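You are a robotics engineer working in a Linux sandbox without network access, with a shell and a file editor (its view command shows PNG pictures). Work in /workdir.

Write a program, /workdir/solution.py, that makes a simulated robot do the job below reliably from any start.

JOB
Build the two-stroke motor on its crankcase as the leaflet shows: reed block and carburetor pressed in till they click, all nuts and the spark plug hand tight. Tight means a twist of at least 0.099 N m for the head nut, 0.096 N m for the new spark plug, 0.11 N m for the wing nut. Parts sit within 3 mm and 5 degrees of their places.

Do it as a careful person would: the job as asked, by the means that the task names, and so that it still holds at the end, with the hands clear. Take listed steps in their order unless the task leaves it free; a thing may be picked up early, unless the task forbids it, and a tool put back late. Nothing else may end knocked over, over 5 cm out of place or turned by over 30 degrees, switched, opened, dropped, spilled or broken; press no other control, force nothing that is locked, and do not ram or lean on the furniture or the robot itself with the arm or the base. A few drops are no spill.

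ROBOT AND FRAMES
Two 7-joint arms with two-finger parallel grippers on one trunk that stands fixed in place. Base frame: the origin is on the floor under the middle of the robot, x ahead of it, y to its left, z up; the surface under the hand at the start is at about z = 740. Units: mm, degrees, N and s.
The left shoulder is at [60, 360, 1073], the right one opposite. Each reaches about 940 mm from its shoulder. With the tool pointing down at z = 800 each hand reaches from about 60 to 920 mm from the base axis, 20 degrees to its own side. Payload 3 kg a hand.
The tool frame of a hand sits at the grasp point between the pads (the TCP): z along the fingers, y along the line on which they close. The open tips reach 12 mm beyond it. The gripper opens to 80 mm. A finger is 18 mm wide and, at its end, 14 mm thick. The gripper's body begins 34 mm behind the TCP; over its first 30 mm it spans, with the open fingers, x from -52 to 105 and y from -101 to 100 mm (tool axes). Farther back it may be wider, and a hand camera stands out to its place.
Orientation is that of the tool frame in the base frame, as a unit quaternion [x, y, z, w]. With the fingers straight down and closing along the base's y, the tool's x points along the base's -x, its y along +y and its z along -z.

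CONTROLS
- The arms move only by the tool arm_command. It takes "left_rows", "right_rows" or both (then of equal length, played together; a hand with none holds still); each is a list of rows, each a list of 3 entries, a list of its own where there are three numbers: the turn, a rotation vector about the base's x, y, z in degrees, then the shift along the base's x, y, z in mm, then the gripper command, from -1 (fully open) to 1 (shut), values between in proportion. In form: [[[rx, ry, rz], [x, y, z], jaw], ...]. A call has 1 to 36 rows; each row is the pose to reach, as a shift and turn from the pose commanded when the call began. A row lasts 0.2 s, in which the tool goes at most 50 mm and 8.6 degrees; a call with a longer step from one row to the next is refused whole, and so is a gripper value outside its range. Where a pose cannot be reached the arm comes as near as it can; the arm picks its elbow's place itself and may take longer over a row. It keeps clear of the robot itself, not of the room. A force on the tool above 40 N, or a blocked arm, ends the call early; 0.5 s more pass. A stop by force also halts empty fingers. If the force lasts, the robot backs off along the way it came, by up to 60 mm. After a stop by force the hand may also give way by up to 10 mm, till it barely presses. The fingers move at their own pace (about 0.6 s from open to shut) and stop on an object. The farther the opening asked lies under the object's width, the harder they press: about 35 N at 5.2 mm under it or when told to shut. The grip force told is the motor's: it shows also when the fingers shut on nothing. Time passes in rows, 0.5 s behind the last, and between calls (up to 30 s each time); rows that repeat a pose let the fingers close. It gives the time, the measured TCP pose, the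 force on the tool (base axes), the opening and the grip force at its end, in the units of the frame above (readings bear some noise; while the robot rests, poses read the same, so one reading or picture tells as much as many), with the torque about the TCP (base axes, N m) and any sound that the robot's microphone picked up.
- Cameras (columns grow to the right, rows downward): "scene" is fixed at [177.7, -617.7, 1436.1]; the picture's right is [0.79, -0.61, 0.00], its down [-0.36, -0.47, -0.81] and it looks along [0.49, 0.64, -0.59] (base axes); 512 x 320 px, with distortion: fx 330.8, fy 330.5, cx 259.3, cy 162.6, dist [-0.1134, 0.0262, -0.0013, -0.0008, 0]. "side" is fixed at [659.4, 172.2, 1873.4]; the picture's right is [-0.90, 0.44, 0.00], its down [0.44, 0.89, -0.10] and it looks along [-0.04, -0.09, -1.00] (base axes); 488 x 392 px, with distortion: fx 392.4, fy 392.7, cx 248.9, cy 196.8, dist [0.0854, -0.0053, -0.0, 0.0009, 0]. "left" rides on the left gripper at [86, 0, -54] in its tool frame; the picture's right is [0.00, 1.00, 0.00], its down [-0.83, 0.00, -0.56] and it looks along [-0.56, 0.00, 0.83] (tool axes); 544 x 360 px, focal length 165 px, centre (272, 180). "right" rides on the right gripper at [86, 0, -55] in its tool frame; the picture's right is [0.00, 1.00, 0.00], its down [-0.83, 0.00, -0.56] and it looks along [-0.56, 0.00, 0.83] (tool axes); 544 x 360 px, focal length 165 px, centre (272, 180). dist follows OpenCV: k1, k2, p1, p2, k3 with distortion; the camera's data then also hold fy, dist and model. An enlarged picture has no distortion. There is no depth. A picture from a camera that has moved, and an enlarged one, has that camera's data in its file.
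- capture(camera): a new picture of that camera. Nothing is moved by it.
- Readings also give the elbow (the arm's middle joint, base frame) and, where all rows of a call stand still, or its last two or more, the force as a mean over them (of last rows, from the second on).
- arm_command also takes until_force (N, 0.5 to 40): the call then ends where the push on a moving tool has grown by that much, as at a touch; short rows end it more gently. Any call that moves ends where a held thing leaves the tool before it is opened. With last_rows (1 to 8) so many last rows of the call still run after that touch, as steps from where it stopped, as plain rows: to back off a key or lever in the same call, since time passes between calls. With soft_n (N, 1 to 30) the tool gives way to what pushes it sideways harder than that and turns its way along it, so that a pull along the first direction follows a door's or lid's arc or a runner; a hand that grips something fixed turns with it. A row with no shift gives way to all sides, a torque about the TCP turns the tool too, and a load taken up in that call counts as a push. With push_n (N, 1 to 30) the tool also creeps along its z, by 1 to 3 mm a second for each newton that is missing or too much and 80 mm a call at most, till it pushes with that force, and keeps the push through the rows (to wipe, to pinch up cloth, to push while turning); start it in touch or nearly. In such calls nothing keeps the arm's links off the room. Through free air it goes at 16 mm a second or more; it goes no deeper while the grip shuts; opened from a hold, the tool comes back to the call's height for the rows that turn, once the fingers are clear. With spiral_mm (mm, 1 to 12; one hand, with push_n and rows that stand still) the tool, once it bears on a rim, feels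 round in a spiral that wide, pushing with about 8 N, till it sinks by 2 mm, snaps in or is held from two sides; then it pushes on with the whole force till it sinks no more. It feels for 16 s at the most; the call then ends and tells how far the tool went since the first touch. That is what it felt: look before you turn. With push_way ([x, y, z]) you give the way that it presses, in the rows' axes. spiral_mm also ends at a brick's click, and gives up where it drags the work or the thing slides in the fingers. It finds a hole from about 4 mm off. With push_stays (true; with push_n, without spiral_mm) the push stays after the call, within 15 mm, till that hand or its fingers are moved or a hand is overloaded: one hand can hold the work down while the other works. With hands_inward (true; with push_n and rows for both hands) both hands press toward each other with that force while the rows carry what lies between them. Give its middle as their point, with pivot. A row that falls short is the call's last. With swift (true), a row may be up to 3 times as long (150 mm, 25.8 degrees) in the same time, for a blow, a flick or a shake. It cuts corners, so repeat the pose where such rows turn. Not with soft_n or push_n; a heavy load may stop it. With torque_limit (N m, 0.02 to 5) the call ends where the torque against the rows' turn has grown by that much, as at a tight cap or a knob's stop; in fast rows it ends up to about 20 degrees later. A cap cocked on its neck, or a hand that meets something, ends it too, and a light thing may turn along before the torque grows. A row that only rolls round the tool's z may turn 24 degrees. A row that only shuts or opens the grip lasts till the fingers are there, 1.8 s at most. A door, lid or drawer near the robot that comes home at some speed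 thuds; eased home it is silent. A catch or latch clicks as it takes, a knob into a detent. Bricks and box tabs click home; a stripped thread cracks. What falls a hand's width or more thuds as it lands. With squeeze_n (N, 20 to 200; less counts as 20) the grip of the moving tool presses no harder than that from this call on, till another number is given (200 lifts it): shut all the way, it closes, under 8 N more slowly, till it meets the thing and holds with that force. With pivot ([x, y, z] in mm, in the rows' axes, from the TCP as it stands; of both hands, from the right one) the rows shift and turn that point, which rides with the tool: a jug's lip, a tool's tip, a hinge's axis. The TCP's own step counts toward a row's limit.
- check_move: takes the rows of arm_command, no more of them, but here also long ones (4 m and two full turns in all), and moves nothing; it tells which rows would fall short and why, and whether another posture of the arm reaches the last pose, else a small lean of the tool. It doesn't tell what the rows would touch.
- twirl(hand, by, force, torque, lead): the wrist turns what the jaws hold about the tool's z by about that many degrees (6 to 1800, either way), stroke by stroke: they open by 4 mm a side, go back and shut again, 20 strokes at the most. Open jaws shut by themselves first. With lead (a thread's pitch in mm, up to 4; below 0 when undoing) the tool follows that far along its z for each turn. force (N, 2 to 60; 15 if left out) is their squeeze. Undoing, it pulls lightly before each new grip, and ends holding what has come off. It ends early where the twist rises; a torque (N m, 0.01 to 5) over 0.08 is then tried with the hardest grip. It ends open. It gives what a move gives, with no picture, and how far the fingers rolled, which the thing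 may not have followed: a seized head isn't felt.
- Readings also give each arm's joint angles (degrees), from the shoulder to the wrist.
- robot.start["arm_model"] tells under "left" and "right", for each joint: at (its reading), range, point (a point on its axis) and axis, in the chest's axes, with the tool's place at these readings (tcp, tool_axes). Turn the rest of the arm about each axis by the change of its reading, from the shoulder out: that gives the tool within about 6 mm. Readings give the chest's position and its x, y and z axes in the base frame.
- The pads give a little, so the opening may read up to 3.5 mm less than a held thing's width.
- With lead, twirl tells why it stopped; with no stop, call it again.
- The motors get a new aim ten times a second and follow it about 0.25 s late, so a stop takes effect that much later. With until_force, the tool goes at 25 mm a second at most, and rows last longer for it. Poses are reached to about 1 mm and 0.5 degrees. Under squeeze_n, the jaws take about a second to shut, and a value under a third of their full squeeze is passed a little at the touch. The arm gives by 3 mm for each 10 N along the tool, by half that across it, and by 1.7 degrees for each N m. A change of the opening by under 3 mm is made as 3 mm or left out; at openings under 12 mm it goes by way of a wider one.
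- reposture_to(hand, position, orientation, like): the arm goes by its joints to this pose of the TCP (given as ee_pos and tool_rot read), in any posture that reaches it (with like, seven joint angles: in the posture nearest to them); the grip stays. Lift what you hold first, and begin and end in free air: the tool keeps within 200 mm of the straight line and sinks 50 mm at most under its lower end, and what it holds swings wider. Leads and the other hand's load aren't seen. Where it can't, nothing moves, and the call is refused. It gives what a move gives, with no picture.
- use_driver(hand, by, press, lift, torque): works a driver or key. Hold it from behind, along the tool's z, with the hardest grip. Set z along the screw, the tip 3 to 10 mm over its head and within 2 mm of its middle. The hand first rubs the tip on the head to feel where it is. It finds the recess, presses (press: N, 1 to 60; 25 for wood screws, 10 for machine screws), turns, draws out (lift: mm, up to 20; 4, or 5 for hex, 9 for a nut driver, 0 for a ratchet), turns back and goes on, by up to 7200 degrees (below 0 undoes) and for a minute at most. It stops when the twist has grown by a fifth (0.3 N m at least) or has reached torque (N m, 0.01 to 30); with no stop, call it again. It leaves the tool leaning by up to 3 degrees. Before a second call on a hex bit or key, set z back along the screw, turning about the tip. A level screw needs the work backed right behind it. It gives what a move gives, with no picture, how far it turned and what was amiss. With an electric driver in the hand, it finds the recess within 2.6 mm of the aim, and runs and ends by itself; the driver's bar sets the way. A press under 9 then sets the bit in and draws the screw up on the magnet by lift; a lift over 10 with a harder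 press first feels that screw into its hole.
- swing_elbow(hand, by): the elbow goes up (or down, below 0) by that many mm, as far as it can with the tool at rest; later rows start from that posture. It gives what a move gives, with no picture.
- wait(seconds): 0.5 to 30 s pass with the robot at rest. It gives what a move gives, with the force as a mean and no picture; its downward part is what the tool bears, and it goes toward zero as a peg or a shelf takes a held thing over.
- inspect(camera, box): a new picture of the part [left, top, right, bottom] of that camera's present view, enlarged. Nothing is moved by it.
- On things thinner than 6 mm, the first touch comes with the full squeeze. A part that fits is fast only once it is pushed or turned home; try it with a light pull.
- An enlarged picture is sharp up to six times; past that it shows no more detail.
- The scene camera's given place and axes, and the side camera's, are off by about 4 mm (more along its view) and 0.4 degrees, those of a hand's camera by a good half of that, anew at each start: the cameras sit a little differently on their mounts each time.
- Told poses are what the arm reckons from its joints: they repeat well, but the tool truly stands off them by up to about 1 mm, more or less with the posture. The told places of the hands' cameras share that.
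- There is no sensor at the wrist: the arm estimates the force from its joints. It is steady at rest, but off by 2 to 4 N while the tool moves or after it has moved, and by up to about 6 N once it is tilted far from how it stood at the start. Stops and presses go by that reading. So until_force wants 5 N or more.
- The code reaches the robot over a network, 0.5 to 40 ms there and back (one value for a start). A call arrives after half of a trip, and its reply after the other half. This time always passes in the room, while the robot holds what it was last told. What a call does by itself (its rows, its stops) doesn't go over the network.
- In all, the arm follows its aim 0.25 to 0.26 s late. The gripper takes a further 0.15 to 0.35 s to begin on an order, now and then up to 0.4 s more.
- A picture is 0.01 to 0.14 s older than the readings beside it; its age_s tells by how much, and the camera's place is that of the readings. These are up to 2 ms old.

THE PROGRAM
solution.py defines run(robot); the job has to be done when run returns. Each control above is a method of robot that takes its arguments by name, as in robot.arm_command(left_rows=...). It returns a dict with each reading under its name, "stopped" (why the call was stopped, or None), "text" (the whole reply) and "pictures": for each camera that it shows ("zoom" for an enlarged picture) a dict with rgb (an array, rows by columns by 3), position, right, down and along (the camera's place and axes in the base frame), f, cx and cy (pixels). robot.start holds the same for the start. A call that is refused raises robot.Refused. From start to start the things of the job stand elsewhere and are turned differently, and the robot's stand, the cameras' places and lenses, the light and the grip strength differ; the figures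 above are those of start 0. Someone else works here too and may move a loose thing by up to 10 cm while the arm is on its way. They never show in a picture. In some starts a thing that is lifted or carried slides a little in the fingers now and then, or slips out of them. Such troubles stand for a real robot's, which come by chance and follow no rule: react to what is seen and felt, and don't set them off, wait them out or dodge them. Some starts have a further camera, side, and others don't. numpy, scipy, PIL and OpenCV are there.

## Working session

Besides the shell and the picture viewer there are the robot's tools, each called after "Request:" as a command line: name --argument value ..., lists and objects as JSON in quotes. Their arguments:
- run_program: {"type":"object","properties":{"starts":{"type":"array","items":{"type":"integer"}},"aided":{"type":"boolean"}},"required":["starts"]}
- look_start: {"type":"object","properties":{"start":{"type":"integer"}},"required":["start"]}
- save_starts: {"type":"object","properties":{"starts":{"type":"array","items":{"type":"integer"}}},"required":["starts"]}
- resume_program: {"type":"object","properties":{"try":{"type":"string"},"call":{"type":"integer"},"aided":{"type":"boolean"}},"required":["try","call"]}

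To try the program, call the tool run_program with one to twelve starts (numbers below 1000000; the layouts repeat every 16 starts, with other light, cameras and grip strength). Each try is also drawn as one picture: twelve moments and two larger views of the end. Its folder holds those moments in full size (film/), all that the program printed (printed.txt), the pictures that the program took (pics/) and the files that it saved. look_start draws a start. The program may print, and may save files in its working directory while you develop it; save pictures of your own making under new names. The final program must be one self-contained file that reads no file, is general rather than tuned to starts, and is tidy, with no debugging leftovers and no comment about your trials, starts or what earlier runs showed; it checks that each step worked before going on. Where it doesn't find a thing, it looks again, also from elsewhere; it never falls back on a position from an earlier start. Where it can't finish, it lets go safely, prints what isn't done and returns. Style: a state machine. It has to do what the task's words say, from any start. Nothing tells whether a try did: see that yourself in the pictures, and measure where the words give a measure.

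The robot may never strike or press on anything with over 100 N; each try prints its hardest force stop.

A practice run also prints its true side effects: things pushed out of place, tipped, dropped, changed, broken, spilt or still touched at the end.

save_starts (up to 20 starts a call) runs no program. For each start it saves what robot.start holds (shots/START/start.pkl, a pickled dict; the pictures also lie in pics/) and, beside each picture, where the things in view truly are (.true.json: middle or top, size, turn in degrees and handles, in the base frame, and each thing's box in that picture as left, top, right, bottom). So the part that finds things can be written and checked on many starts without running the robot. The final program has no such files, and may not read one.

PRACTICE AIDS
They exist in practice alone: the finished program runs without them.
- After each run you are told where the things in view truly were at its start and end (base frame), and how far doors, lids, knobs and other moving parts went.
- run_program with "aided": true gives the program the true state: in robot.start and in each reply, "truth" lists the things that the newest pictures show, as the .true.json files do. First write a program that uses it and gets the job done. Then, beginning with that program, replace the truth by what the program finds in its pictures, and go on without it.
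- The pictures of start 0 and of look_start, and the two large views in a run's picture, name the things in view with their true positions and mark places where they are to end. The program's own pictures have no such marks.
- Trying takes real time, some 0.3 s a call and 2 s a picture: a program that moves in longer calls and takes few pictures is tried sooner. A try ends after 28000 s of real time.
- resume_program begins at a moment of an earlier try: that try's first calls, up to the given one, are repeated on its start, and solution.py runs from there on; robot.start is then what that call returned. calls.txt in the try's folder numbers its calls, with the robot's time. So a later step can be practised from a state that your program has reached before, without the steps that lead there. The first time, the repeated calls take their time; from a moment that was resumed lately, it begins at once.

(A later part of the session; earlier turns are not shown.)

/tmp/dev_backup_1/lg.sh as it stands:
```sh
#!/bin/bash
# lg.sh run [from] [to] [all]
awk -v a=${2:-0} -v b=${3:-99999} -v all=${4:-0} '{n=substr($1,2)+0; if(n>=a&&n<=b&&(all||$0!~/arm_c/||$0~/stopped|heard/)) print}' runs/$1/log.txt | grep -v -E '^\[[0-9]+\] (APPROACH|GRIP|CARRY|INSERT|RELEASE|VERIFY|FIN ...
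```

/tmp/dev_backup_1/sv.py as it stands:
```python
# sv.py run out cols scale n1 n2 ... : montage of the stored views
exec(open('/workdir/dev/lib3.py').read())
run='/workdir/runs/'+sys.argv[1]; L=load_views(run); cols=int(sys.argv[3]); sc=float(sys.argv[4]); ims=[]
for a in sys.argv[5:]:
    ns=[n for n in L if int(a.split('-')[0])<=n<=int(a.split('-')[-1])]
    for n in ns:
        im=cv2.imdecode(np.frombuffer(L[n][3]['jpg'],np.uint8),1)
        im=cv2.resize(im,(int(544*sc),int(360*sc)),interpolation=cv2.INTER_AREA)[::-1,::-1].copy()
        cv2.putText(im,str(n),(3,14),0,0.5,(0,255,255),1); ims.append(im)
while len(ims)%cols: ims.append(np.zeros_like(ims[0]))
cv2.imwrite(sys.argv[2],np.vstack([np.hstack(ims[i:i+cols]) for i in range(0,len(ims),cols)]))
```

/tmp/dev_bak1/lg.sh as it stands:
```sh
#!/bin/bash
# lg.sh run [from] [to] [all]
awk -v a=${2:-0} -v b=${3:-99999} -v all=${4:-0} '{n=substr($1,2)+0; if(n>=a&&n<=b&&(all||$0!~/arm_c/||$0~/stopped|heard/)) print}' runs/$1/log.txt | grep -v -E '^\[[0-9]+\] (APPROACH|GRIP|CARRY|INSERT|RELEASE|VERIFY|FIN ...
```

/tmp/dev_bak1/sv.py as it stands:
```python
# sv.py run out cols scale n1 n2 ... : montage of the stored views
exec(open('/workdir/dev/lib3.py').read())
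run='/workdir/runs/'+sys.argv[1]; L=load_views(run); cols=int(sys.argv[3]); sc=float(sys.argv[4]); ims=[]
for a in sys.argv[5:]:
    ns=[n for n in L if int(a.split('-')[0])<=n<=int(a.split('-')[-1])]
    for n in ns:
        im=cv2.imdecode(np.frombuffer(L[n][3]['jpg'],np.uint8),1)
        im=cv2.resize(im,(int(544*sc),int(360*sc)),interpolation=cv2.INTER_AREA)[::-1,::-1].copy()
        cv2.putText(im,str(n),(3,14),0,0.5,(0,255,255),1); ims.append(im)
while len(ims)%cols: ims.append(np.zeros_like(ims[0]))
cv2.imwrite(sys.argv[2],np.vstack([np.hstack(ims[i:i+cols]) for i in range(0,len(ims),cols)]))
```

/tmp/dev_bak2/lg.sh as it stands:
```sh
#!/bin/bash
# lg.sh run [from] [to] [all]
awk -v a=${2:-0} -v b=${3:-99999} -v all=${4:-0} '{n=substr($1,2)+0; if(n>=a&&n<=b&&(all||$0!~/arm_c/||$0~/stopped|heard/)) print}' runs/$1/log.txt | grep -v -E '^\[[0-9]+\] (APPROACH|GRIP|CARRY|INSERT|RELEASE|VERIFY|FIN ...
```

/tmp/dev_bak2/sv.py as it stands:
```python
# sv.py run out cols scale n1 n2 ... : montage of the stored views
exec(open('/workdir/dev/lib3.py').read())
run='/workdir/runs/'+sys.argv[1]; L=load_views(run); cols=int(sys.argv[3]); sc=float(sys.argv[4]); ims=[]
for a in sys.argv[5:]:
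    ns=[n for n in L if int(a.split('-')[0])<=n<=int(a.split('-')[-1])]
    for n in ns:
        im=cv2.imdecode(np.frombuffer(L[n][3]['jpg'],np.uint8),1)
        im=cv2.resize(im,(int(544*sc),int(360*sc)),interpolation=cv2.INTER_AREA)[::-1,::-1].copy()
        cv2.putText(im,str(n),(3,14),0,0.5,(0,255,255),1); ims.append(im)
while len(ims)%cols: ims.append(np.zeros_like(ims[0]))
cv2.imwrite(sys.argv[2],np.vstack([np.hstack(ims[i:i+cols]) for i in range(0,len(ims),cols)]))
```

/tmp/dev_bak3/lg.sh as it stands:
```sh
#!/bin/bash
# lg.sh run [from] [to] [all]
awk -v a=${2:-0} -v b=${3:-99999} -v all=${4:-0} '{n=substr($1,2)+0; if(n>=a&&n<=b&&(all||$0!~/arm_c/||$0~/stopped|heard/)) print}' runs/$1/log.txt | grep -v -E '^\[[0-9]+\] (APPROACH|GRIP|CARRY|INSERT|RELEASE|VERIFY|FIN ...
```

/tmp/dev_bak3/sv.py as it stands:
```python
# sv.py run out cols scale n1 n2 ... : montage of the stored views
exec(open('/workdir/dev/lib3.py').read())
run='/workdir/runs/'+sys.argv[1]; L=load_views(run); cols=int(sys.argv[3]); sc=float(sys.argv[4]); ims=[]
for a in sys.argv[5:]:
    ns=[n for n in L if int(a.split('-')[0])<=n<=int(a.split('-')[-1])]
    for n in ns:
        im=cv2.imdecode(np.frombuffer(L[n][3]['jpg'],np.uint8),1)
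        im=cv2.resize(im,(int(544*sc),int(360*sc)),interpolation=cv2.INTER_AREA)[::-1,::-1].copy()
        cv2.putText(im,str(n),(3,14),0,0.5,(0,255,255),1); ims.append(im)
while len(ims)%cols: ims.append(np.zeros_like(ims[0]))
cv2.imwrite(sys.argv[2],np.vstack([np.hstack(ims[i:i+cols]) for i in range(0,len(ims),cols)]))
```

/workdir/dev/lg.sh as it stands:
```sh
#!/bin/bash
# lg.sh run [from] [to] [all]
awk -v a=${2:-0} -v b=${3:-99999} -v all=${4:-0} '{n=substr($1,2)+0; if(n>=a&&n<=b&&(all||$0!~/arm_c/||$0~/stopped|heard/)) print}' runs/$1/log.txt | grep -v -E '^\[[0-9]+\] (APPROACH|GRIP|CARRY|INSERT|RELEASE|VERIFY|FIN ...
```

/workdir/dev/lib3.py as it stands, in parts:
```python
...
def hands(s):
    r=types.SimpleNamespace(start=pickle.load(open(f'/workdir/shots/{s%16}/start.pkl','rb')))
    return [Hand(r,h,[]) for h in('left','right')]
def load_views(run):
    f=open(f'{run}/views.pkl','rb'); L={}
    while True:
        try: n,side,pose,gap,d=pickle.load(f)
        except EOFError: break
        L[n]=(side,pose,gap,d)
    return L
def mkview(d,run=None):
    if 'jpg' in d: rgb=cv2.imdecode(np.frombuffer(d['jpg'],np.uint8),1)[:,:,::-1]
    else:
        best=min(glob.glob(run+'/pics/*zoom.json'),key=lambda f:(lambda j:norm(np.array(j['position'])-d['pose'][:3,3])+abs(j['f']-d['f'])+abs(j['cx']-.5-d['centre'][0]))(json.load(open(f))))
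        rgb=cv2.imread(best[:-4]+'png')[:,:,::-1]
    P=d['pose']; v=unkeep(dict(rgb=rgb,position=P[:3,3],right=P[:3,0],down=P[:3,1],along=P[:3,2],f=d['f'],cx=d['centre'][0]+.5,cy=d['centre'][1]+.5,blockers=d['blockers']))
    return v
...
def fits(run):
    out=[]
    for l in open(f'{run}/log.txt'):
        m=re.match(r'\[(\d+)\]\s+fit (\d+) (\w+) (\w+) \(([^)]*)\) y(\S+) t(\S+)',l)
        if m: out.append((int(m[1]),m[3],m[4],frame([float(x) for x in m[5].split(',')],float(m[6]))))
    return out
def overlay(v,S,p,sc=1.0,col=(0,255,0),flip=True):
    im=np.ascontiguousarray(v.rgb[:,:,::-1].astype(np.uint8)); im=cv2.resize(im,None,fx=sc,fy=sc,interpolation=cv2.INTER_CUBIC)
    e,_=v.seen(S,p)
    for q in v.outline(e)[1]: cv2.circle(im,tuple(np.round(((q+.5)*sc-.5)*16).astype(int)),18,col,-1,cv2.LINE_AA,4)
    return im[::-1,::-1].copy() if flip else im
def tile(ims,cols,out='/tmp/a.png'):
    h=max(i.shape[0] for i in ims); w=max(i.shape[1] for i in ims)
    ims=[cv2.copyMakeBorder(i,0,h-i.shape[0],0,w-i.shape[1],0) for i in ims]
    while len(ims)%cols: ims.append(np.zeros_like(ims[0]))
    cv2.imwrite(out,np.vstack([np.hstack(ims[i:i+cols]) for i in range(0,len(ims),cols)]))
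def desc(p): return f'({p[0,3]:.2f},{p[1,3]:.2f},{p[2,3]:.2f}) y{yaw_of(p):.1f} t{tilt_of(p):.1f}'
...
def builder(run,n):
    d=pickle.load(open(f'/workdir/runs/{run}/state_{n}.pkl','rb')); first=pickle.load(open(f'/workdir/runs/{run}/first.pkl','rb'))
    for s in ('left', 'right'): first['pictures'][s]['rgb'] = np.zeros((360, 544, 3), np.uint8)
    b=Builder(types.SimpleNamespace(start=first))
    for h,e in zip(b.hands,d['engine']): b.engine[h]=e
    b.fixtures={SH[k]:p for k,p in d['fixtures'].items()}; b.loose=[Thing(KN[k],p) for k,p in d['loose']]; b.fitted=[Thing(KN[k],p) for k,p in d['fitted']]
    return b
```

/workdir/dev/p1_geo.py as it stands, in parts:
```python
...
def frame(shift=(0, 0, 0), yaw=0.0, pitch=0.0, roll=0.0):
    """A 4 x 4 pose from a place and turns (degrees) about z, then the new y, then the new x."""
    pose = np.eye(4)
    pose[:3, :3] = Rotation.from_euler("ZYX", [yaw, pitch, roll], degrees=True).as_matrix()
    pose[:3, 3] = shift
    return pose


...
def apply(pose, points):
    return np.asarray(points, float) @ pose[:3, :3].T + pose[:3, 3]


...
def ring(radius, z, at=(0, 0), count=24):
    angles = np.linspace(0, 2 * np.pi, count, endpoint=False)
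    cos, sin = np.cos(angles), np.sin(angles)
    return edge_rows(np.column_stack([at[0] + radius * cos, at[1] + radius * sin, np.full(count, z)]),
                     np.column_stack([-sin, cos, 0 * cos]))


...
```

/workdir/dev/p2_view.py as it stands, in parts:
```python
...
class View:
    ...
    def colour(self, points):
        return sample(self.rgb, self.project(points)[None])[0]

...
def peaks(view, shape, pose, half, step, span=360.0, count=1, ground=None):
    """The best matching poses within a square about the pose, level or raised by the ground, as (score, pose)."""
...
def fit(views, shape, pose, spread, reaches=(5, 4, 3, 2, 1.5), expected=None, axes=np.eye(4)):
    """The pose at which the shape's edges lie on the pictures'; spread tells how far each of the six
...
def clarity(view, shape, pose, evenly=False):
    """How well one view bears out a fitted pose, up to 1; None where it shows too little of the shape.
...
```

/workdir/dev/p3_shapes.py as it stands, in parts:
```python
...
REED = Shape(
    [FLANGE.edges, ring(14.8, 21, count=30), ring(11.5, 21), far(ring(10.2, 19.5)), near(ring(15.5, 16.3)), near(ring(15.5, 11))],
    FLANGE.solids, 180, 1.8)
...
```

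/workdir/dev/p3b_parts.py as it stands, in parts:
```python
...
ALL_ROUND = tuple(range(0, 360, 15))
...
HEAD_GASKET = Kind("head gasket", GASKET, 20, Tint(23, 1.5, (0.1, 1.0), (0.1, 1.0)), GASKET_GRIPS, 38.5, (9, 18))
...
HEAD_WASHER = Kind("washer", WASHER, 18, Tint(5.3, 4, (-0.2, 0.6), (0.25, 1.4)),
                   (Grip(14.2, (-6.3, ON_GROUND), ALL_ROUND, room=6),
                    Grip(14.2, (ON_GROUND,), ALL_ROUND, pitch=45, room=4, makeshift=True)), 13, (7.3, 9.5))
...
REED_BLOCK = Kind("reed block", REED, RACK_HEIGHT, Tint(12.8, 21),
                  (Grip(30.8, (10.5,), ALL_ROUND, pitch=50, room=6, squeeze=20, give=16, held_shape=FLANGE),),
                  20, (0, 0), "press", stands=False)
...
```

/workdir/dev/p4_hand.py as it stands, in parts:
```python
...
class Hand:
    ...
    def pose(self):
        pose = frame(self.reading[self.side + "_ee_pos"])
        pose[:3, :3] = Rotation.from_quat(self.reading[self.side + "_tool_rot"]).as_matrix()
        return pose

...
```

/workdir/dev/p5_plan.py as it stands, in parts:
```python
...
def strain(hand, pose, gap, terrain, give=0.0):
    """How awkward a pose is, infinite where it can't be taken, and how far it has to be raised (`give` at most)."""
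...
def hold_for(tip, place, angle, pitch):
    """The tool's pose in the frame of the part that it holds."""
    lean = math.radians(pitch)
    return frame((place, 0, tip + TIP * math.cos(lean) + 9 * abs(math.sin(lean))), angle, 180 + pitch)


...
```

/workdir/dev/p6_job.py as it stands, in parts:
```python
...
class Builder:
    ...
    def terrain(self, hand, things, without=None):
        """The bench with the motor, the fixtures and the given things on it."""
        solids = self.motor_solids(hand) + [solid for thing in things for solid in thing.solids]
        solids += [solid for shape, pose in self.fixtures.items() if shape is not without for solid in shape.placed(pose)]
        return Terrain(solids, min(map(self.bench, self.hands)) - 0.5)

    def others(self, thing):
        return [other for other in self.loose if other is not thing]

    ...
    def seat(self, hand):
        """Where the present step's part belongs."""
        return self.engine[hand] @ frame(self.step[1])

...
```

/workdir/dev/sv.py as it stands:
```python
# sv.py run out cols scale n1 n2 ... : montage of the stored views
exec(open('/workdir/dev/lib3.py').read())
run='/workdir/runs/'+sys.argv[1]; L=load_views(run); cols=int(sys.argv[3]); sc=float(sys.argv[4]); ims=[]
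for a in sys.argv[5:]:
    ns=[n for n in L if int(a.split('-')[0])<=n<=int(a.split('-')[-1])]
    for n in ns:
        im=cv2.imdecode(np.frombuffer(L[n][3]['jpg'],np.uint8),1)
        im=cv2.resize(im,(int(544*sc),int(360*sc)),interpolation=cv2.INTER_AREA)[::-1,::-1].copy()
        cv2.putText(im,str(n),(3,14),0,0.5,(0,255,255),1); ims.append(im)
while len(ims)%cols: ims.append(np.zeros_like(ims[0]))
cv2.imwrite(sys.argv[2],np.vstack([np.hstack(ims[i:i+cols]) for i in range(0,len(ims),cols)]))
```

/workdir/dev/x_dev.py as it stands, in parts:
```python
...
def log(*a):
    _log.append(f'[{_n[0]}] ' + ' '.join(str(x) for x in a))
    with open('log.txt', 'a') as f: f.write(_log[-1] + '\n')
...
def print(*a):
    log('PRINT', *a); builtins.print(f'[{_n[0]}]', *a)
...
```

```bash
cd /workdir; dev/lg.sh 055_start116 84 112 | cut -c1-250 | head -30; dev/lg.sh 055_start116 160 200 | cut -c1-250 | head -24; grep -h " q \[" runs/055_start*/log.txt | sed -E 's/.* q \[([^]]*)\].*/\1/' | awk -F, '{a=$2<0?-$2:$2; h[int(a/10)]++} END{for(k in h) print k*10,h[k]}' | sort -n | tr '\n' ';'; grep -c repos runs/055_start*/log.txt
```

```text
[84] fit 15 study_hold CYLINDER (734.24,79.51,921.48) y-89.8 t0.4 moved [-0.02 0.01 -0.01 0.02 0.01 0.04] [0.73]
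[84] NOTE held [0.51 28.71 45.4 ] slid [0.02 0.01 0.01] [-0.02 0.01 -0.04] 0.73
[86] NOTE first down to 84.38 False
[87] NOTE down to 14.18 of 14.16
[91] fit 16 seen_on_guide CYLINDER (734.65,79.30,822.07) y-89.7 t0.2 moved [-0.09 0.01 -0.9 0.04 -0.24 0.23] [0.72]
[91] NOTE verify [-0.01 -0.09 -0.9 ] [0.04 -0.24 0.23] 0.72
[91] TRUTH ('finned cylinder', [735.0, 88.0, 848.0], -90.0, 0, [822.0, 874.0]) ('cylinder head', [829.0, 414.0, 754.0], -75.0, 0, [740.0, 768.0])
[91] CHOOSE head gasket 2
[91] plan left 6 (709.99,284.12,761.36) y-90.8 t0.0 hold (0.00,0.00,4.50) y0.0 t0.0 rock 0.0 yaw 0.0 rel 9.0 spot False head gasket -> head gasket 58 
[94] fit 17 approach GASKET (711.50,281.13,761.40) y-90.7 t0.0 moved [0.01 0. 0.04 -0. 0. 0.04] [0.69]
[94] PRINT head gasket: the head gasket isn't where it was
[94] RECOVER head gasket 2
[95] TRUTH ('base gasket', [734.0, 80.0, 821.0], -90.0, 0, [820.0, 822.0]) ('head gasket', [711.0, 284.0, 761.0], -91.0, 0, [760.0, 762.0])
[96] TRUTH ('base gasket', [734.0, 80.0, 821.0], -90.0, 0, [820.0, 822.0]) ('head gasket', [711.0, 284.0, 761.0], -91.0, 0, [760.0, 762.0])
[98] SURVEY head gasket 2
[163] fit 33 seen_on_guide HEAD (734.98,79.10,876.68) y-90.0 t0.8 moved [0.15 -0.03 0.39 -0. 0.74 -0.02] [0.51]
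[163] NOTE verify [0.03 0.15 0.39] [-0. 0.74 -0.02] 0.51
[163] TRUTH ('head gasket', [735.0, 80.0, 874.0], 90.0, 0, [874.0, 875.0]) ('cylinder head', [735.0, 80.0, 889.0], -90.0, 0, [875.0, 903.0]) ('head washer', [641.0, 420.0, 760.0], -91.0, 0, [758.0, 762.0]) ('head washer', [640.0, 
[163] CHOOSE washer 4
[163] plan left 14 (638.09,270.52,759.36) y0.0 t0.0 hold (0.00,0.00,5.70) y-90.0 t0.0 rock 0.0 yaw 150.0 rel 7.3 spot False washer -> washer 14.2 
[166] fit 34 approach WASHER (638.67,268.16,759.36) y-0.0 t0.0 moved [-0.08 -0.38 -0. 0. -0. 0. ] [0.83]
[166] PRINT washer: the washer isn't where it was
[166] RECOVER washer 4
[167] TRUTH ('head washer', [641.0, 420.0, 760.0], -91.0, 0, [758.0, 762.0]) ('head washer', [640.0, 370.0, 760.0], -91.0, 0, [758.0, 762.0]) ('head washer', [640.0, 320.0, 760.0], -91.0, 0, [758.0, 762.0]) ('head washer', [639.0,
[168] TRUTH ('head washer', [641.0, 420.0, 760.0], -91.0, 0, [758.0, 762.0]) ('head washer', [640.0, 370.0, 760.0], -91.0, 0, [758.0, 762.0]) ('head washer', [640.0, 320.0, 760.0], -91.0, 0, [758.0, 762.0]) ('head washer', [639.0,
[170] SURVEY washer 4
[186] found 15 
[186] CHOOSE washer 4
[186] plan left 14 (639.58,318.84,759.44) y0.0 t0.0 hold (0.00,0.00,5.70) y-90.0 t0.0 rock 0.0 yaw 150.0 rel 7.3 spot False washer -> washer 14.2 
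[189] fit 35 approach WASHER (639.82,319.06,759.44) y0.0 t0.0 moved [0.24 0.22 -0. 0. -0. 0. ] [0.83]
[189] PRINT washer: the washer isn't where it was
[189] RECOVER washer 4
[190] TRUTH ('head washer', [641.0, 420.0, 760.0], -91.0, 0, [758.0, 762.0]) ('head washer', [640.0, 370.0, 760.0], -91.0, 0, [758.0, 762.0]) ('head washer', [640.0, 320.0, 760.0], -91.0, 0, [758.0, 762.0]) ('head washer', [639.0,
[191] TRUTH ('head washer', [641.0, 420.0, 760.0], -91.0, 0, [758.0, 762.0]) ('head washer', [640.0, 370.0, 760.0], -91.0, 0, [758.0, 762.0]) ('head washer', [640.0, 320.0, 760.0], -91.0, 0, [758.0, 762.0]) ('head washer', [639.0,
[193] CHOOSE washer 4
[193] SEARCH washer 4
0 1298;10 736;20 576;30 512;40 344;50 19;90 2;100 1;110 12;120 12;130 43;140 14;runs/055_start112/log.txt:2
runs/055_start113/log.txt:1
runs/055_start116/log.txt:2
runs/055_start117/log.txt:1
runs/055_start118/log.txt:1
runs/055_start121/log.txt:0
runs/055_start124/log.txt:0
runs/055_start125/log.txt:0
```

```bash
cd /workdir; cat > /tmp/t33.py <<'EOF'
exec(open('/workdir/dev/lib3.py').read())
ims=[]
for run,n,k in (('055_start116',94,HEAD_GASKET),('055_start116',166,HEAD_WASHER),('055_start116',189,HEAD_WASHER),('055_start112',158,HEAD_WASHER),('055_start112',400,REED_BLOCK),('055_start112',422,REED_BLOCK)):
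    L=load_views('/workdir/runs/'+run); v=mkview(L[n][3]); p=[f[3] for f in fits('/workdir/runs/'+run) if f[0]==n][-1]
    spots=apply(p,ring(k.tint.radius,k.tint.height)[:,:3]); c=v.colour(spots); r,g,b=np.median(np.log(c+8),axis=0)
    print(run,n,np.median(c,axis=0),round(r-g,2),round(g-b,2),k.tint,clarity(v,k.shape,p),'all',np.median(v.rgb.reshape(-1,3),axis=0))
    ims.append(cv2.resize(overlay(v,k.shape,p,flip=False),(408,270)))
tile(ims,3)
EOF
python /tmp/t33.py
```

```text
055_start116 94 [254.35 243.55 168.97] 0.04 0.35 Tint(radius=23, height=1.5, red=(0.1, 1.0), yellow=(0.1, 1.0)) 0.6904241287308661 all [232. 176. 116.]
055_start116 166 [254.24 254.43 239.75] -0.0 0.06 Tint(radius=5.3, height=4, red=(-0.2, 0.6), yellow=(0.25, 1.4)) 0.826039284387774 all [207. 157. 105.]
055_start116 189 [254.14 254.22 253.74] -0.0 0.0 Tint(radius=5.3, height=4, red=(-0.2, 0.6), yellow=(0.25, 1.4)) 0.8258519065347097 all [216. 166. 110.]
055_start112 158 [254.48 254.38 212.45] 0.0 0.17 Tint(radius=5.3, height=4, red=(-0.2, 0.6), yellow=(0.25, 1.4)) 0.839091653353674 all [189. 141.  91.]
055_start112 400 [41.07 38.24 34.36] 0.06 0.09 Tint(radius=12.8, height=21, red=(-0.25, 0.28), yellow=(-0.25, 0.28)) 0.25560686980754044 all [104.  76.  49.]
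055_start112 422 [37.69 35.87 32.66] 0.04 0.08 Tint(radius=12.8, height=21, red=(-0.25, 0.28), yellow=(-0.25, 0.28)) 0.372124257022582 all [99. 72. 46.]
```

View /tmp/a.png

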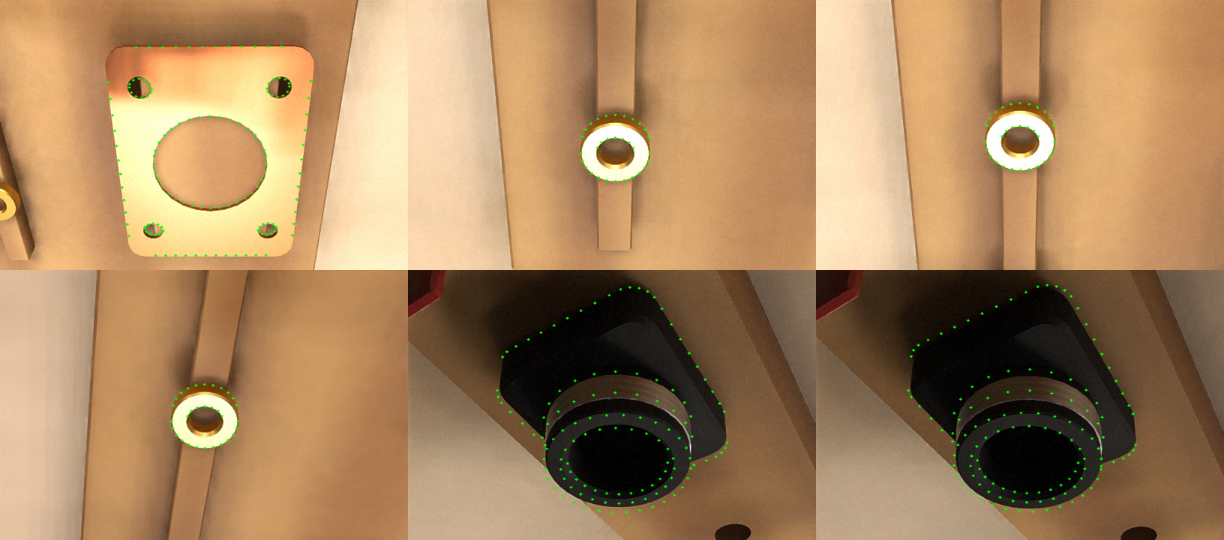

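```bash
cd /workdir; dev/lg.sh 055_start112 396 500 | grep -v -E "TRUTH|RECOVER|CHOOSE" | cut -c1-210 | head -36; grep -h "TRUTH" runs/055_start112/log.txt | grep -m1 "reed" | cut -c1-200; grep -E "^\[(39[7-9]|400)\] +arm" runs/055_start112/log.txt | cut -c1-200
```

```text
[397] fit 105 seen_on_guide PLUG (735.62,81.33,902.14) y-45.9 t0.4 moved [-0.01 0.27 -0.34 0.08 -0.31 26.13] [0.64]
[397] NOTE verify [-0.21 0.18 -0.34] [0.15 -0.28 -0.53] 0.64
[397] plan right 104 (911.11,-225.49,766.12) y73.3 t0.0 hold (0.00,0.00,25.39) y-30.0 t30.0 rock 0.0 yaw 180.0 rel 0.0 spot False reed block -> reed block 30.8 
[400] fit 106 approach REED (908.04,-229.06,766.11) y73.8 t0.0 moved [0.17 -0.33 -0.01 0. -0. 0.43] [0.26]
[400] PRINT reed block: the reed block isn't where it was
[404] SURVEY reed block 13
[419] found 6 
[419] plan right 105 (911.09,-226.01,765.91) y74.1 t0.0 hold (0.00,0.00,25.39) y-30.0 t30.0 rock 0.0 yaw 180.0 rel 0.0 spot False reed block -> reed block 30.8 
[422] fit 107 approach REED (907.73,-229.31,765.89) y72.1 t0.0 moved [-0.11 -0.06 -0.02 -0. 0. -2.05] [0.38]
[422] PRINT reed block: the reed block isn't where it was
[426] SEARCH reed block 13
[437] NOTE stray (910.41,-226.11,765.91) y73.9 t0.0 [(np.float64(0.7), '(910.14,-228.68,765.90) y74.2 t0.0', 'reed block')]
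[437] PRINT reed block: no hand can get at it
[439] SURVEY reed block 13
[454] found 6 
[454] PRINT reed block: no hand can get at it
[456] SURVEY reed block 13
[472] found 6 
[472] PRINT reed block: no hand can get at it
[474] SURVEY reed block 13
[490] found 6 
[490] plan right 105 (911.54,-225.86,765.91) y73.7 t0.0 hold (0.00,0.00,25.39) y-30.0 t30.0 rock 0.0 yaw 180.0 rel 0.0 spot False reed block -> reed block 30.8 
[493] fit 108 approach REED (908.37,-229.28,765.89) y71.5 t0.0 moved [0.07 -0.17 -0.01 -0. 0. -2.21] [0.43]
[497] fit 109 grip REED (909.39,-228.21,765.40) y73.9 t0.0 moved [1.02 1.07 -0.49 0. -0. 2.37] [0.39]
[499] fit 110 grip REED (909.78,-228.17,765.88) y74.0 t0.0 moved [0.39 0.03 0.48 0. -0. 0.12] [0.4]
[500] NOTE before [11.98 0.21 22.09] plan [12.7 0. 21.99]
[398]     arm_c l 24  [389.6, 330.3, 1112.1] F [0.7, -1.7, -0.6] M [0.28, 0.02, -0.03] gap 79.4 0.1 t 1355.2 q [-15, 16, 12] 
[399]     arm_c r 17  [911.0, -225.6, 866.7] F [3.3, 0.6, 1.3] M [-0.12, 0.46, -0.03] gap 79.4 0.0 t 1359.4 q [6, 1, 26] 
```

```bash
cd /workdir; grep -h " plan " runs/046_start*/log.txt runs/055_start*/log.txt | grep "reed" | cut -c1-170 | sed -E 's/ +/ /g; s/ t0.0//g' | awk '{print $3,$4,$5,$6,$8,$9,$10,$12,$14,$18}' | head -40; cat > /tmp/t34.py <<'EOF'
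exec(open('/workdir/dev/lib3.py').read())
run='/workdir/runs/055_start112'; L=load_views(run); ims=[]
for n in (400,422,493,497):
    v=mkview(L[n][3]); best=[]
    for dz in (-6,-3,0,3):
        _,p=peaks(v,REED,frame((911,-227,766+dz),74),8,1.0,24)[0]
        p=fit([v],REED,p,np.array([3,3,3,2,2,5.])); best.append((clarity(v,REED,p),p))
    c,p=max(best,key=lambda x:x[0]); print(n,desc(L[n][1]),[round(x[0],2) for x in best],desc(p)); ims.append(overlay(v,REED,p,flip=False))
tile(ims[::2],2)
EOF
python /tmp/t34.py
```

```text
right 29 (867.92,-260.20,765.42) y79.4 (0.00,0.00,24.85) y45.0 t20.0 0.0 0 False
right 12 (841.94,-263.94,765.22) y-78.0 (0.00,0.00,23.24) y-135.0 t5.0 0.0 180 False
right 45 (876.34,-208.51,765.40) y87.1 (0.00,0.00,25.18) y45.0 t25.0 0.0 0 False
right 31 (870.01,-240.27,764.71) y66.9 (0.00,0.00,24.42) y-30.0 t15.0 0.0 180 False
right 13 (842.45,-243.69,765.30) y-85.3 (0.00,0.00,23.24) y-135.0 t5.0 0.0 180 False
right 46 (910.30,-228.08,765.17) y73.1 (0.00,0.00,25.35) y75.0 t45.0 0.0 60 (534.78,0.00,760.39)
right 5 (535.01,0.21,760.39) y-30.1 (0.00,0.00,22.50) y150.0 rock yaw rel reed
right 20 (863.58,-199.30,764.33) y-71.5 (0.00,0.00,24.85) y-135.0 t20.0 0.0 180 False
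right 41 (875.59,-226.51,764.94) y82.2 (0.00,0.00,24.42) y-45.0 t15.0 0.0 180 False
right 104 (911.11,-225.49,766.12) y73.3 (0.00,0.00,25.39) y-30.0 t30.0 0.0 180.0 False
right 105 (911.09,-226.01,765.91) y74.1 (0.00,0.00,25.39) y-30.0 t30.0 0.0 180.0 False
right 105 (911.54,-225.86,765.91) y73.7 (0.00,0.00,25.39) y-30.0 t30.0 0.0 180.0 False
right 44 (885.88,-245.44,765.48) y69.7 (0.00,0.00,24.42) y-45.0 t15.0 0.0 180.0 False
right 22 (884.58,-452.90,764.92) y-64.6 (0.00,0.00,24.85) y-135.0 t20.0 0.0 180.0 False
right 50 (885.16,-214.92,765.19) y77.7 (0.00,0.00,24.42) y-45.0 t15.0 0.0 180.0 False
right 44 (875.59,-207.70,765.14) y87.9 (0.00,0.00,25.18) y45.0 t25.0 0.0 0.0 False
right 12 (842.11,-244.49,765.03) y-85.0 (0.00,0.00,23.88) y-135.0 t10.0 0.0 180.0 False
400 (910.42,-225.85,866.43) y-136.9 t149.8 [0.6, 0.6, 0.6, 0.34] (909.40,-227.71,763.34) y73.8 t0.4
422 (910.92,-225.89,866.10) y-135.8 t149.9 [0.6, 0.6, 0.6, 0.27] (909.47,-227.47,763.37) y73.8 t0.5
493 (911.52,-226.43,865.62) y-136.2 t150.1 [0.61, 0.61, 0.61, 0.33] (909.94,-228.05,763.82) y73.8 t0.4
497 (907.83,-229.10,791.53) y-138.5 t150.1 [0.22, 0.32, 0.33, 0.29] (910.76,-227.12,765.79) y64.5 t1.6
```

View /tmp/a.png

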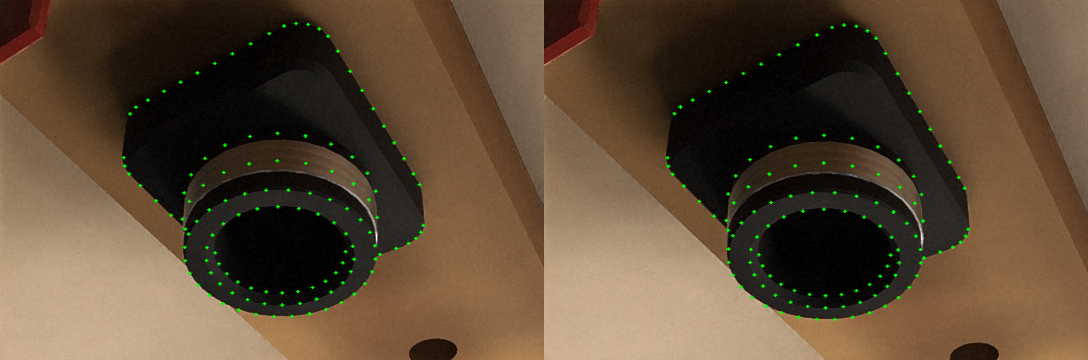

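```bash
cd /workdir; grep -l "reed block: the grip missed" runs/04*/log.txt; n=$(grep -m1 -E "CHOOSE reed" runs/046_start96/log.txt | sed -E 's/\[([0-9]+)\].*/\1/'); dev/lg.sh 046_start96 $n $((n+60)) | grep -v -E "CHOOSE" | cut -c1-200 | head -24; cat > /tmp/t35.py <<'EOF'
exec(open('/workdir/dev/lib3.py').read())
import glob
for run in ('055_start125','055_start112'):
    for n in sorted(int(f.split('_')[-1][:-4]) for f in glob.glob(f'/workdir/runs/{run}/state_*.pkl')):
        b=builder(run,n)
        if len(b.fitted)==13: break
    th=[t for t in b.loose if t.kind is REED_BLOCK][0]; h=b.hands[1]; T=b.terrain(h,b.others(th)); print(run,n,desc(th.pose),h.shoulder)
    for pitch in range(20,55,5):
        ok=[(round(c),a) for a in ALL_ROUND for c in [strain(h,th.pose@hold_for(10.5,0,a,pitch),42.8,T)[0]] if c<1e9]
        put=[(round(c),a) for a in ALL_ROUND for c in [strain(h,b.seat(h)@hold_for(10.5,0,a,pitch),42.8,T)[0]] if c<1e9]
        putl=[(round(c),a) for a in ALL_ROUND for c in [strain(b.hands[0],b.seat(h)@hold_for(10.5,0,a,pitch),42.8,T)[0]] if c<1e9]
        print(pitch,'take',ok,'\n   put',put)
EOF
python /tmp/t35.py
```

```text
runs/043_start13/log.txt
runs/043_start5/log.txt
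[358] fit 99 seen_on_guide PLUG (735.00,80.55,902.21) y-47.5 t0.5 moved [0.32 -0.19 -1.17 0.51 0.27 24.33] [0.64]
[358] NOTE verify [0.36 0.1 -1.17] [0.43 0.38 -2.34] 0.64
[358] TRUTH ('new spark plug', [736.0, 80.0, 926.0], -135.0, 0, [893.0, 959.0])
[358] plan right 46 (910.30,-228.08,765.17) y73.1 t0.0 hold (0.00,0.00,25.35) y75.0 t45.0 rock 0.0 yaw 60 rel 0.0 spot (534.78,0.00,760.39) y-90.1 t0.0 reed block 30.8
[361] fit 100 approach REED (910.11,-227.20,765.19) y73.5 t0.0 moved [-0.19 -0.2 0.02 0. -0. 0.42] [0.78]
[365] fit 101 grip REED (910.11,-227.03,765.67) y73.6 t0.0 moved [-0.01 0.17 0.48 -0. -0. 0.08] [0.71]
[366] NOTE before [-16.92 0.33 17.9 ] plan [-17.92 -0. 17.92]
[368] fit 102 study_hold FLANGE (909.86,-225.64,789.13) y77.4 t1.3 moved [-0.06 1.22 -2.31 0.41 -1. 3.77] [0]
[368] NOTE held [-19.04 -1.01 19.05] slid [-2.12 -1.01 1.15] [3.28 0.64 -2.05] 0.41
[370] fit 103 study_hold FLANGE (536.87,0.05,792.70) y-28.2 t0.6 moved [1.61 -0.4 -2.01 0.33 0.48 1.86] [0]
[370] NOTE held [-21.1 -2.41 19.81] slid [-2.07 -1.4 0.76] [0.89 0.18 -1.73] 0.59
[370] SET_DOWN reed block 13
[374] plan right 5 (535.01,0.21,760.39) y-30.1 t0.0 hold (0.00,0.00,22.50) y150.0 t0.0 rock 0.0 yaw 0 rel 0.0 spot False reed block 30.8
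[376] fit 104 approach REED (533.30,1.27,760.37) y-35.9 t0.0 moved [0.46 -0.02 -0.02 -0. -0. 0.16] [0.69]
[380] fit 105 grip REED (532.85,2.37,759.13) y-35.2 t0.0 moved [-0.46 1.1 -1.23 -0. -0. 0.74] [0.62]
[382] fit 106 grip REED (532.65,2.51,759.26) y-35.1 t0.0 moved [-0.2 0.14 0.13 -0. -0. 0.02] [0.62]
[383] NOTE before [-0.32 -0.28 23.84] plan [0. 0. 22.5]
[385] fit 107 study_hold FLANGE (532.77,2.80,785.99) y-33.8 t1.1 moved [0.6 0.77 2.52 0.83 -0.83 1.61] [0.11]
[385] NOTE held [-0.78 -0.86 21.32] slid [-0.46 -0.86 -2.52] [1.09 -0.42 -1.61] 0.11
[387] fit 108 study_hold FLANGE (735.23,-21.08,877.10) y-88.0 t1.2 moved [0.78 -0.04 2.25 -0.89 -0.74 2.18] [0.07]
[387] NOTE held [-0.69 -0.69 21.59] slid [-0.37 -0.69 -2.25] [1.09 0.39 -2.18] 0.07
[388] fit 109 register ? (735.21,80.76,819.50) y-90.2 t0.0 moved [-0.01 -0.22 -0.02 0. -0. 0.01] [0.84]
[390] fit 110 study_hold FLANGE (735.30,-20.93,847.09) y-87.3 t0.9 moved [0.05 0.04 -0.28 -0.61 -0.77 2.94] [0.71]
[390] NOTE held [-0.37 -0.02 24.12] slid [-0.06 -0.02 0.28] [0.97 0.14 -2.94] 0.71
055_start125 373 (925.74,-229.98,765.73) y-79.2 t0.0 [  60.24 -359.98 1073.1 ]
20 take [] 
   put [(19, 15), (14, 30), (1, 45)]
25 take [] 
   put [(12, 15), (8, 30), (8, 45), (20, 300)]
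30 take [] 
   put [(13, 0), (9, 15), (4, 30), (16, 45), (14, 300)]
35 take [(20, 240), (17, 255)] 
   put [(12, 0), (8, 15), (4, 30)]
40 take [(14, 240), (11, 255), (42, 270)] 
   put [(11, 0), (7, 15), (4, 30)]
45 take [(10, 240), (8, 255)] 
   put [(10, 0), (7, 15), (4, 30)]
50 take [(20, 225), (16, 240)] 
   put [(9, 0), (6, 15), (8, 30)]
055_start112 397 (911.11,-225.49,766.12) y73.3 t0.0 [  60.24 -359.88 1072.8 ]
20 take [] 
   put [(19, 15), (14, 30), (1, 45)]
25 take [] 
   put [(12, 15), (8, 30), (8, 45), (20, 300)]
30 take [] 
   put [(13, 0), (8, 15), (4, 30), (16, 45), (15, 300)]
35 take [(20, 75)] 
   put [(12, 0), (8, 15), (4, 30)]
40 take [(14, 75), (30, 90)] 
   put [(11, 0), (7, 15), (4, 30)]
45 take [(10, 75), (30, 90)] 
   put [(10, 0), (7, 15), (4, 30)]
50 take [(7, 75)] 
   put [(9, 0), (6, 15), (9, 30)]
```

```bash
cd /workdir; for r in 043_start13 043_start5; do grep -E " plan .*reed|reed block: |TRUTH.*reed" runs/$r/log.txt | cut -c1-190 | head -7; done; grep -l -E "plan .*spot \(.*reed" runs/04*/log.txt; grep -E "TRUTH.*reed" runs/046_start96/log.txt | head -2 | cut -c1-200; python dev/sv.py 046_start96 /tmp/a.png 3 0.7 376-385
```

```text
[350]   plan right 83 (925.23,-229.56,765.51) y-78.7 t0.0 hold (0.00,0.00,25.48) y-105.0 t40.0 rock 0.0 yaw 225 rel 0.0 spot (534.83,0.00,759.96) y-90.0 t0.0 reed block 30.8
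[368]   plan right 6 (535.01,0.36,759.96) y135.2 t0.0 hold (0.00,0.00,13.50) y0.0 t0.0 rock 0.0 yaw 180 rel 0.0 spot False reed block 35.8
[375] PRINT reed block: the grip missed it
[394]   plan right 10 (535.99,0.86,759.02) y135.3 t0.0 hold (0.00,0.00,13.50) y180.0 t0.0 rock 0.0 yaw 0 rel 0.0 spot False reed block 35.8
[402] PRINT reed block: the grip missed it
[421]   plan right 41 (535.71,0.67,759.16) y135.2 t0.0 hold (0.00,0.00,16.39) y180.0 t30.0 rock 0.0 yaw 180 rel 0.0 spot False reed block 35.8
[431] PRINT reed block: the grip missed it
[355]   plan right 49 (885.48,-450.81,765.85) y-64.6 t0.0 hold (0.00,0.00,16.39) y180.0 t30.0 rock 0.0 yaw 180 rel 0.0 spot False reed block 35.8
[362] PRINT reed block: the grip missed it
[363] TRUTH ('reed block', [884.0, -451.0, 767.0], -65.0, 1, [746.0, 787.0]) ('parts block', [890.0, -462.0, 753.0], -65.0, 0, [740.0, 766.0])
[364] TRUTH ('reed block', [884.0, -451.0, 767.0], -65.0, 1, [746.0, 787.0]) ('parts block', [890.0, -462.0, 753.0], -65.0, 0, [740.0, 766.0])
[381]   plan right 62 (885.81,-450.86,765.68) y-64.4 t0.0 hold (0.00,0.00,24.85) y-135.0 t20.0 rock 0.0 yaw 180 rel 0.0 spot False reed block 30.8
[405] TRUTH ('reed block', [735.0, -222.0, 821.0], 91.0, 0, [800.0, 841.0]) ('parts block', [890.0, -462.0, 753.0], -65.0, 0, [740.0, 766.0])
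[650] TRUTH ('filter cover', [736.0, -221.0, 912.0], -58.0, 0, [907.0, 917.0]) ('reed block', [735.0, -222.0, 820.0], 91.0, 0, [800.0, 841.0]) ('small carburetor', [735.0, -236.0, 879.0], -8
runs/043_start13/log.txt
runs/046_start96/log.txt
```

View /tmp/a.png

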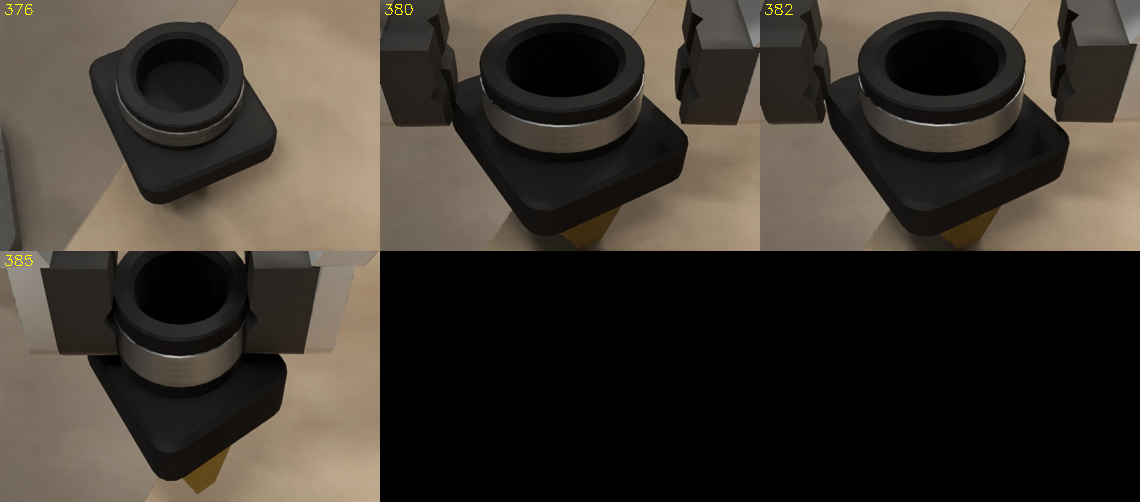

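```bash
cd /workdir; dev/lg.sh 055_start117 420 428 1 | grep -v TRUTH | cut -c1-200; echo; dev/lg.sh 055_start124 530 552 1 | grep -v TRUTH | cut -c1-200 | tail -22; echo;  dev/lg.sh 055_start125 108 122 1 | grep -v TRUTH| cut -c1-200; echo; grep -B3 -m1 "passed its limit" runs/055_start112/log.txt | cut -c1-250
```

```text
[420] arm_c r 1 [736.2, -220.7, 942.2] F [1.9, -0.4, -0.6] M [0.37, 0.11, -0.25] gap 80.0 0.1 t 1428.6 q [4, 13, -41] 
[421] fit 116 seen_on_guide CARBURETOR (735.07,-222.69,840.41) y-88.8 t0.1 moved [-0.02 0.01 0.84 0.14 -0.04 -0.11] [0.71]
[421] NOTE verify [-0.01 -0.02 0.84] [0.14 -0.04 -0.11] 0.71
[421] CHOOSE filter dish 15
[421] plan right 13 (534.75,-79.65,739.92) y-135.6 t0.0 hold (0.00,0.00,14.74) y165.0 t5.0 rock 0.0 yaw 315.0 rel 0.0 spot False filter dish -> filter dish 56 
[422] arm_c r 20 [535.1, -79.9, 830.1] F [0.5, -0.7, 0.9] M [0.21, -0.09, 0.19] gap 80.0 0.0 t 1434.2 q [18, 13, -9] 
[423] fit 117 approach DISH (535.11,-80.18,739.91) y-135.6 t0.0 moved [0.36 0.67 -0.02 -0. 0. -0. ] [0.61]
[424] arm_c r 1 [534.8, -79.9, 829.9] F [0.5, -0.6, 1.1] M [0.21, -0.03, 0.17] gap 71.9 0.0 t 1435.2 q [18, 13, -9] 
[425] arm_c r 3 [534.8, -80.5, 789.4] F [1.0, -0.6, 0.4] M [0.28, -0.01, -0.03] gap 71.9 0.0 t 1436.3 q [19, 11, -11] 
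[426] arm_c r 9 {'until_force': 10} [535.0, -80.4, 754.2] F [1.7, -0.2, 0.0] M [0.16, 0.09, 0.03] gap 71.9 0.1 t 1438.7 q [20, 10, -12] 
[427] fit 118 grip DISH (536.78,-81.86,740.45) y-135.6 t0.0 moved [1.67 -1.68 0.54 -0. 0. 0. ] [0.07]
[427] PRINT filter dish: it isn't between the fingers
[427] RECOVER filter dish 15

[535] arm_c r 4 [735.2, -21.8, 952.7] F [0.9, -0.8, -1.3] M [0.1, 0.02, 0.15] gap 8.2 0.0 t 1572.1 q [7, 32, -25] 
[536] arm_c r 1 [735.3, -21.8, 952.7] F [0.7, -0.3, -1.3] M [0.13, -0.01, 0.11] gap 8.2 0.1 t 1572.8 q [7, 31, -25] 
[537] arm_c r 4 {'until_force': 6} [735.3, -21.6, 942.1] F [0.7, -0.3, -0.4] M [0.13, 0.01, 0.14] gap 8.2 0.0 t 1574.2 q [7, 31, -25] 
[538] arm_c r 22 [735.9, -21.9, 941.3] F [-0.9, -1.6, -2.5] M [0.21, -0.02, 0.11] gap 8.6 1.0 t 1579.1 q [24, 3, -2] 
[539] arm_c r 3 [735.4, -21.5, 941.2] F [0.6, -1.8, -1.3] M [0.13, -0.04, 0.06] gap 8.6 1.1 t 1580.2 q [27, -1, 0] 
[540] arm_c r 2 [734.8, -21.3, 953.9] F [0.4, -0.1, -2.0] M [0.07, 0.01, 0.06] gap 8.2 0.1 t 1581.2 q [27, -1, 0] 
[541] fit 148 wing_nut WING_NUT (734.44,-21.81,918.35) y-3.0 t0.0 moved [-0.01 -0.31 0.21 -0. -0. 1.86] [0.35]
[541] NOTE wing nut [-1.01 0.19 2.59] -3.01 0.35
[541] NOTE turned by 169.77 lag 7.4
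[542] arm_c r 21 [735.7, -22.1, 952.8] F [-1.0, 0.3, 0.3] M [-0.01, -0.26, 0.08] gap 8.2 0.1 t 1586.1 q [10, 26, -21] 
[543] arm_c r 5 [735.5, -22.0, 952.3] F [-1.0, -0.4, -1.1] M [0.05, -0.15, -0.01] gap 8.2 0.0 t 1587.6 q [6, 32, -25] 
[544] arm_c r 1 [735.6, -21.7, 952.4] F [-0.2, -0.3, -0.7] M [0.1, -0.12, 0.04] gap 8.2 0.0 t 1588.3 q [7, 32, -25] 
[545] arm_c r 4 {'until_force': 6} [735.6, -21.6, 949.5] F [-0.2, -0.6, -0.7] M [0.1, -0.09, 0.03] gap 8.2 0.0 t 1589.7 q [7, 31, -25] stopped in row 4 (right hand): the force on the tool changed by a
[545] PRINT wing nut: stopped in row 4 (right hand): the force on the tool changed by as much as was asked; the commanded pose now lies on the row's line, as far along as the tool got
[545] RECOVER wing nut 18
[548] arm_c r 1 [735.8, -21.6, 949.3] F [-0.1, -0.9, -0.8] M [0.11, -0.09, 0.03] gap 43.6 0.1 t 1591.1 q [7, 31, -25] 
[549] arm_c r 4 [735.4, -21.4, 998.4] F [1.1, -0.8, -0.6] M [0.03, -0.02, -0.05] gap 43.6 0.0 t 1592.4 q [7, 32, -24] 
[550] arm_c r 1 [736.0, -22.3, 998.5] F [1.0, -0.6, -0.5] M [0.06, 0.03, -0.05] gap 79.9 0.1 t 1593.5 q [7, 32, -24] 
[551] fit 149 seen_on_guide WING_NUT (735.44,-22.15,917.83) y-177.3 t0.9 moved [-0.01 -0.16 2.08 0.88 0.02 0.99] [0.31]
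[551] NOTE verify [0.16 -0.01 2.08] [0.68 0.69 -87.1 ] 0.31
[551] RUN_DOWN wing nut 18
[552] arm_c r 22 [735.6, -22.6, 997.9] F [0.6, -1.6, -0.2] M [0.22, 0.1, 0.07] gap 79.9 0.0 t 1599.0 q [22, 6, -4] 

[108] arm_c l 7 [734.5, 80.3, 951.7] F [1.0, -1.0, -0.1] M [0.05, 0.02, 0.06] gap 74.0 0.2 t 207.6 q [-3, 36, -27] 
[109] arm_c l 1 [734.5, 80.4, 951.6] F [1.1, -1.0, 0.1] M [0.04, 0.02, 0.06] gap 80.0 0.0 t 208.5 q [-3, 36, -27] 
[110] fit 21 seen_on_guide GASKET (734.65,79.95,873.31) y90.0 t0.2 moved [0.06 0.14 0.01 0.11 -0.08 -0. ] [0.77]
[110] NOTE verify [0.14 -0.06 0.01] [0.11 -0.08 -0. ] 0.77
[110] CHOOSE cylinder head 3
[110] plan left 3 (808.35,405.13,739.94) y-62.9 t0.0 hold (0.00,0.00,16.00) y0.0 t0.0 rock 0.0 yaw 0.0 rel 0.0 spot False cylinder head -> cylinder head 58 
[111] arm_c l 12 [808.8, 405.2, 830.0] F [0.8, -1.5, 0.7] M [0.08, 0.14, 0.04] gap 80.0 0.2 t 212.6 q [-21, 26, -26] 
[112] fit 22 approach HEAD (808.29,404.57,739.92) y-62.9 t0.0 moved [-0.06 -0.56 -0.02 0. 0. -0.02] [0.72]
[113] arm_c l 1 [808.6, 405.1, 830.6] F [0.3, -1.4, 1.2] M [0.11, 0.13, 0.05] gap 75.2 0.1 t 213.7 q [-21, 26, -26] 
[114] arm_c l 2 [808.6, 404.8, 791.4] F [-0.5, -1.3, 0.3] M [0.13, -0.06, 0.09] gap 75.2 0.0 t 214.6 q [-20, 25, -27] 
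[115] arm_c l 9 {'until_force': 10} [807.9, 404.6, 776.4] F [-0.6, -0.8, 0.7] M [0.11, 0.2, 0.01] gap 75.2 0.2 t 216.5 q [-20, 24, -27] stopped in row 7 (left hand): the force on the tool changed by a
[115] PRINT cylinder head: stopped in row 7 (left hand): the force on the tool changed by as much as was asked; the commanded pose now lies on the row's line, as far along as the tool got
[115] RECOVER cylinder head 3
[118] arm_c l 1 [808.1, 404.6, 776.5] F [-0.3, -1.3, 0.2] M [0.15, 0.19, 0.05] gap 75.2 0.0 t 217.2 q [-20, 24, -27] 
[119] arm_c l 4 [808.1, 404.0, 826.2] F [0.2, -1.1, 0.4] M [0.07, 0.09, 0.0] gap 75.2 0.1 t 218.6 q [-21, 25, -25] 
[119] SURVEY cylinder head 3
[120] arm_c l 18 [390.0, 330.0, 1112.3] F [-0.4, -1.4, -0.1] M [0.05, 0.07, 0.06] gap 75.2 0.1 t 222.9 q [-28, 27, 20] 
[121] arm_c r 9 [686.9, -279.2, 1054.8] F [-0.6, -2.8, 1.0] M [0.0, -0.14, 0.03] gap 80.0 0.0 t 225.5 q [2, 6, -1] 

[509]   NOTE first down to 13.66 False
[510]     arm_c r 8 {'until_force': 10} [734.1, -23.4, 852.4] F [1.8, 2.4, 9.4] M [-0.12, 0.36, 0.04] gap 27.6 21.7 t 1579.9 q [46, -23, 69] 
[510]   NOTE down to 0.77 of 0.0
[511]     arm_c r 31 {'until_force': 25} [734.0, -23.3, 847.5] F [0.7, 0.2, 4.2] M [-0.1, 0.27, -0.01] gap 28.0 19.9 t 1585.4 q [45, -22, 69] heard: snap stopped in row 25 (right hand): the force on the tool passed its limit at 40 N (the readings are
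```

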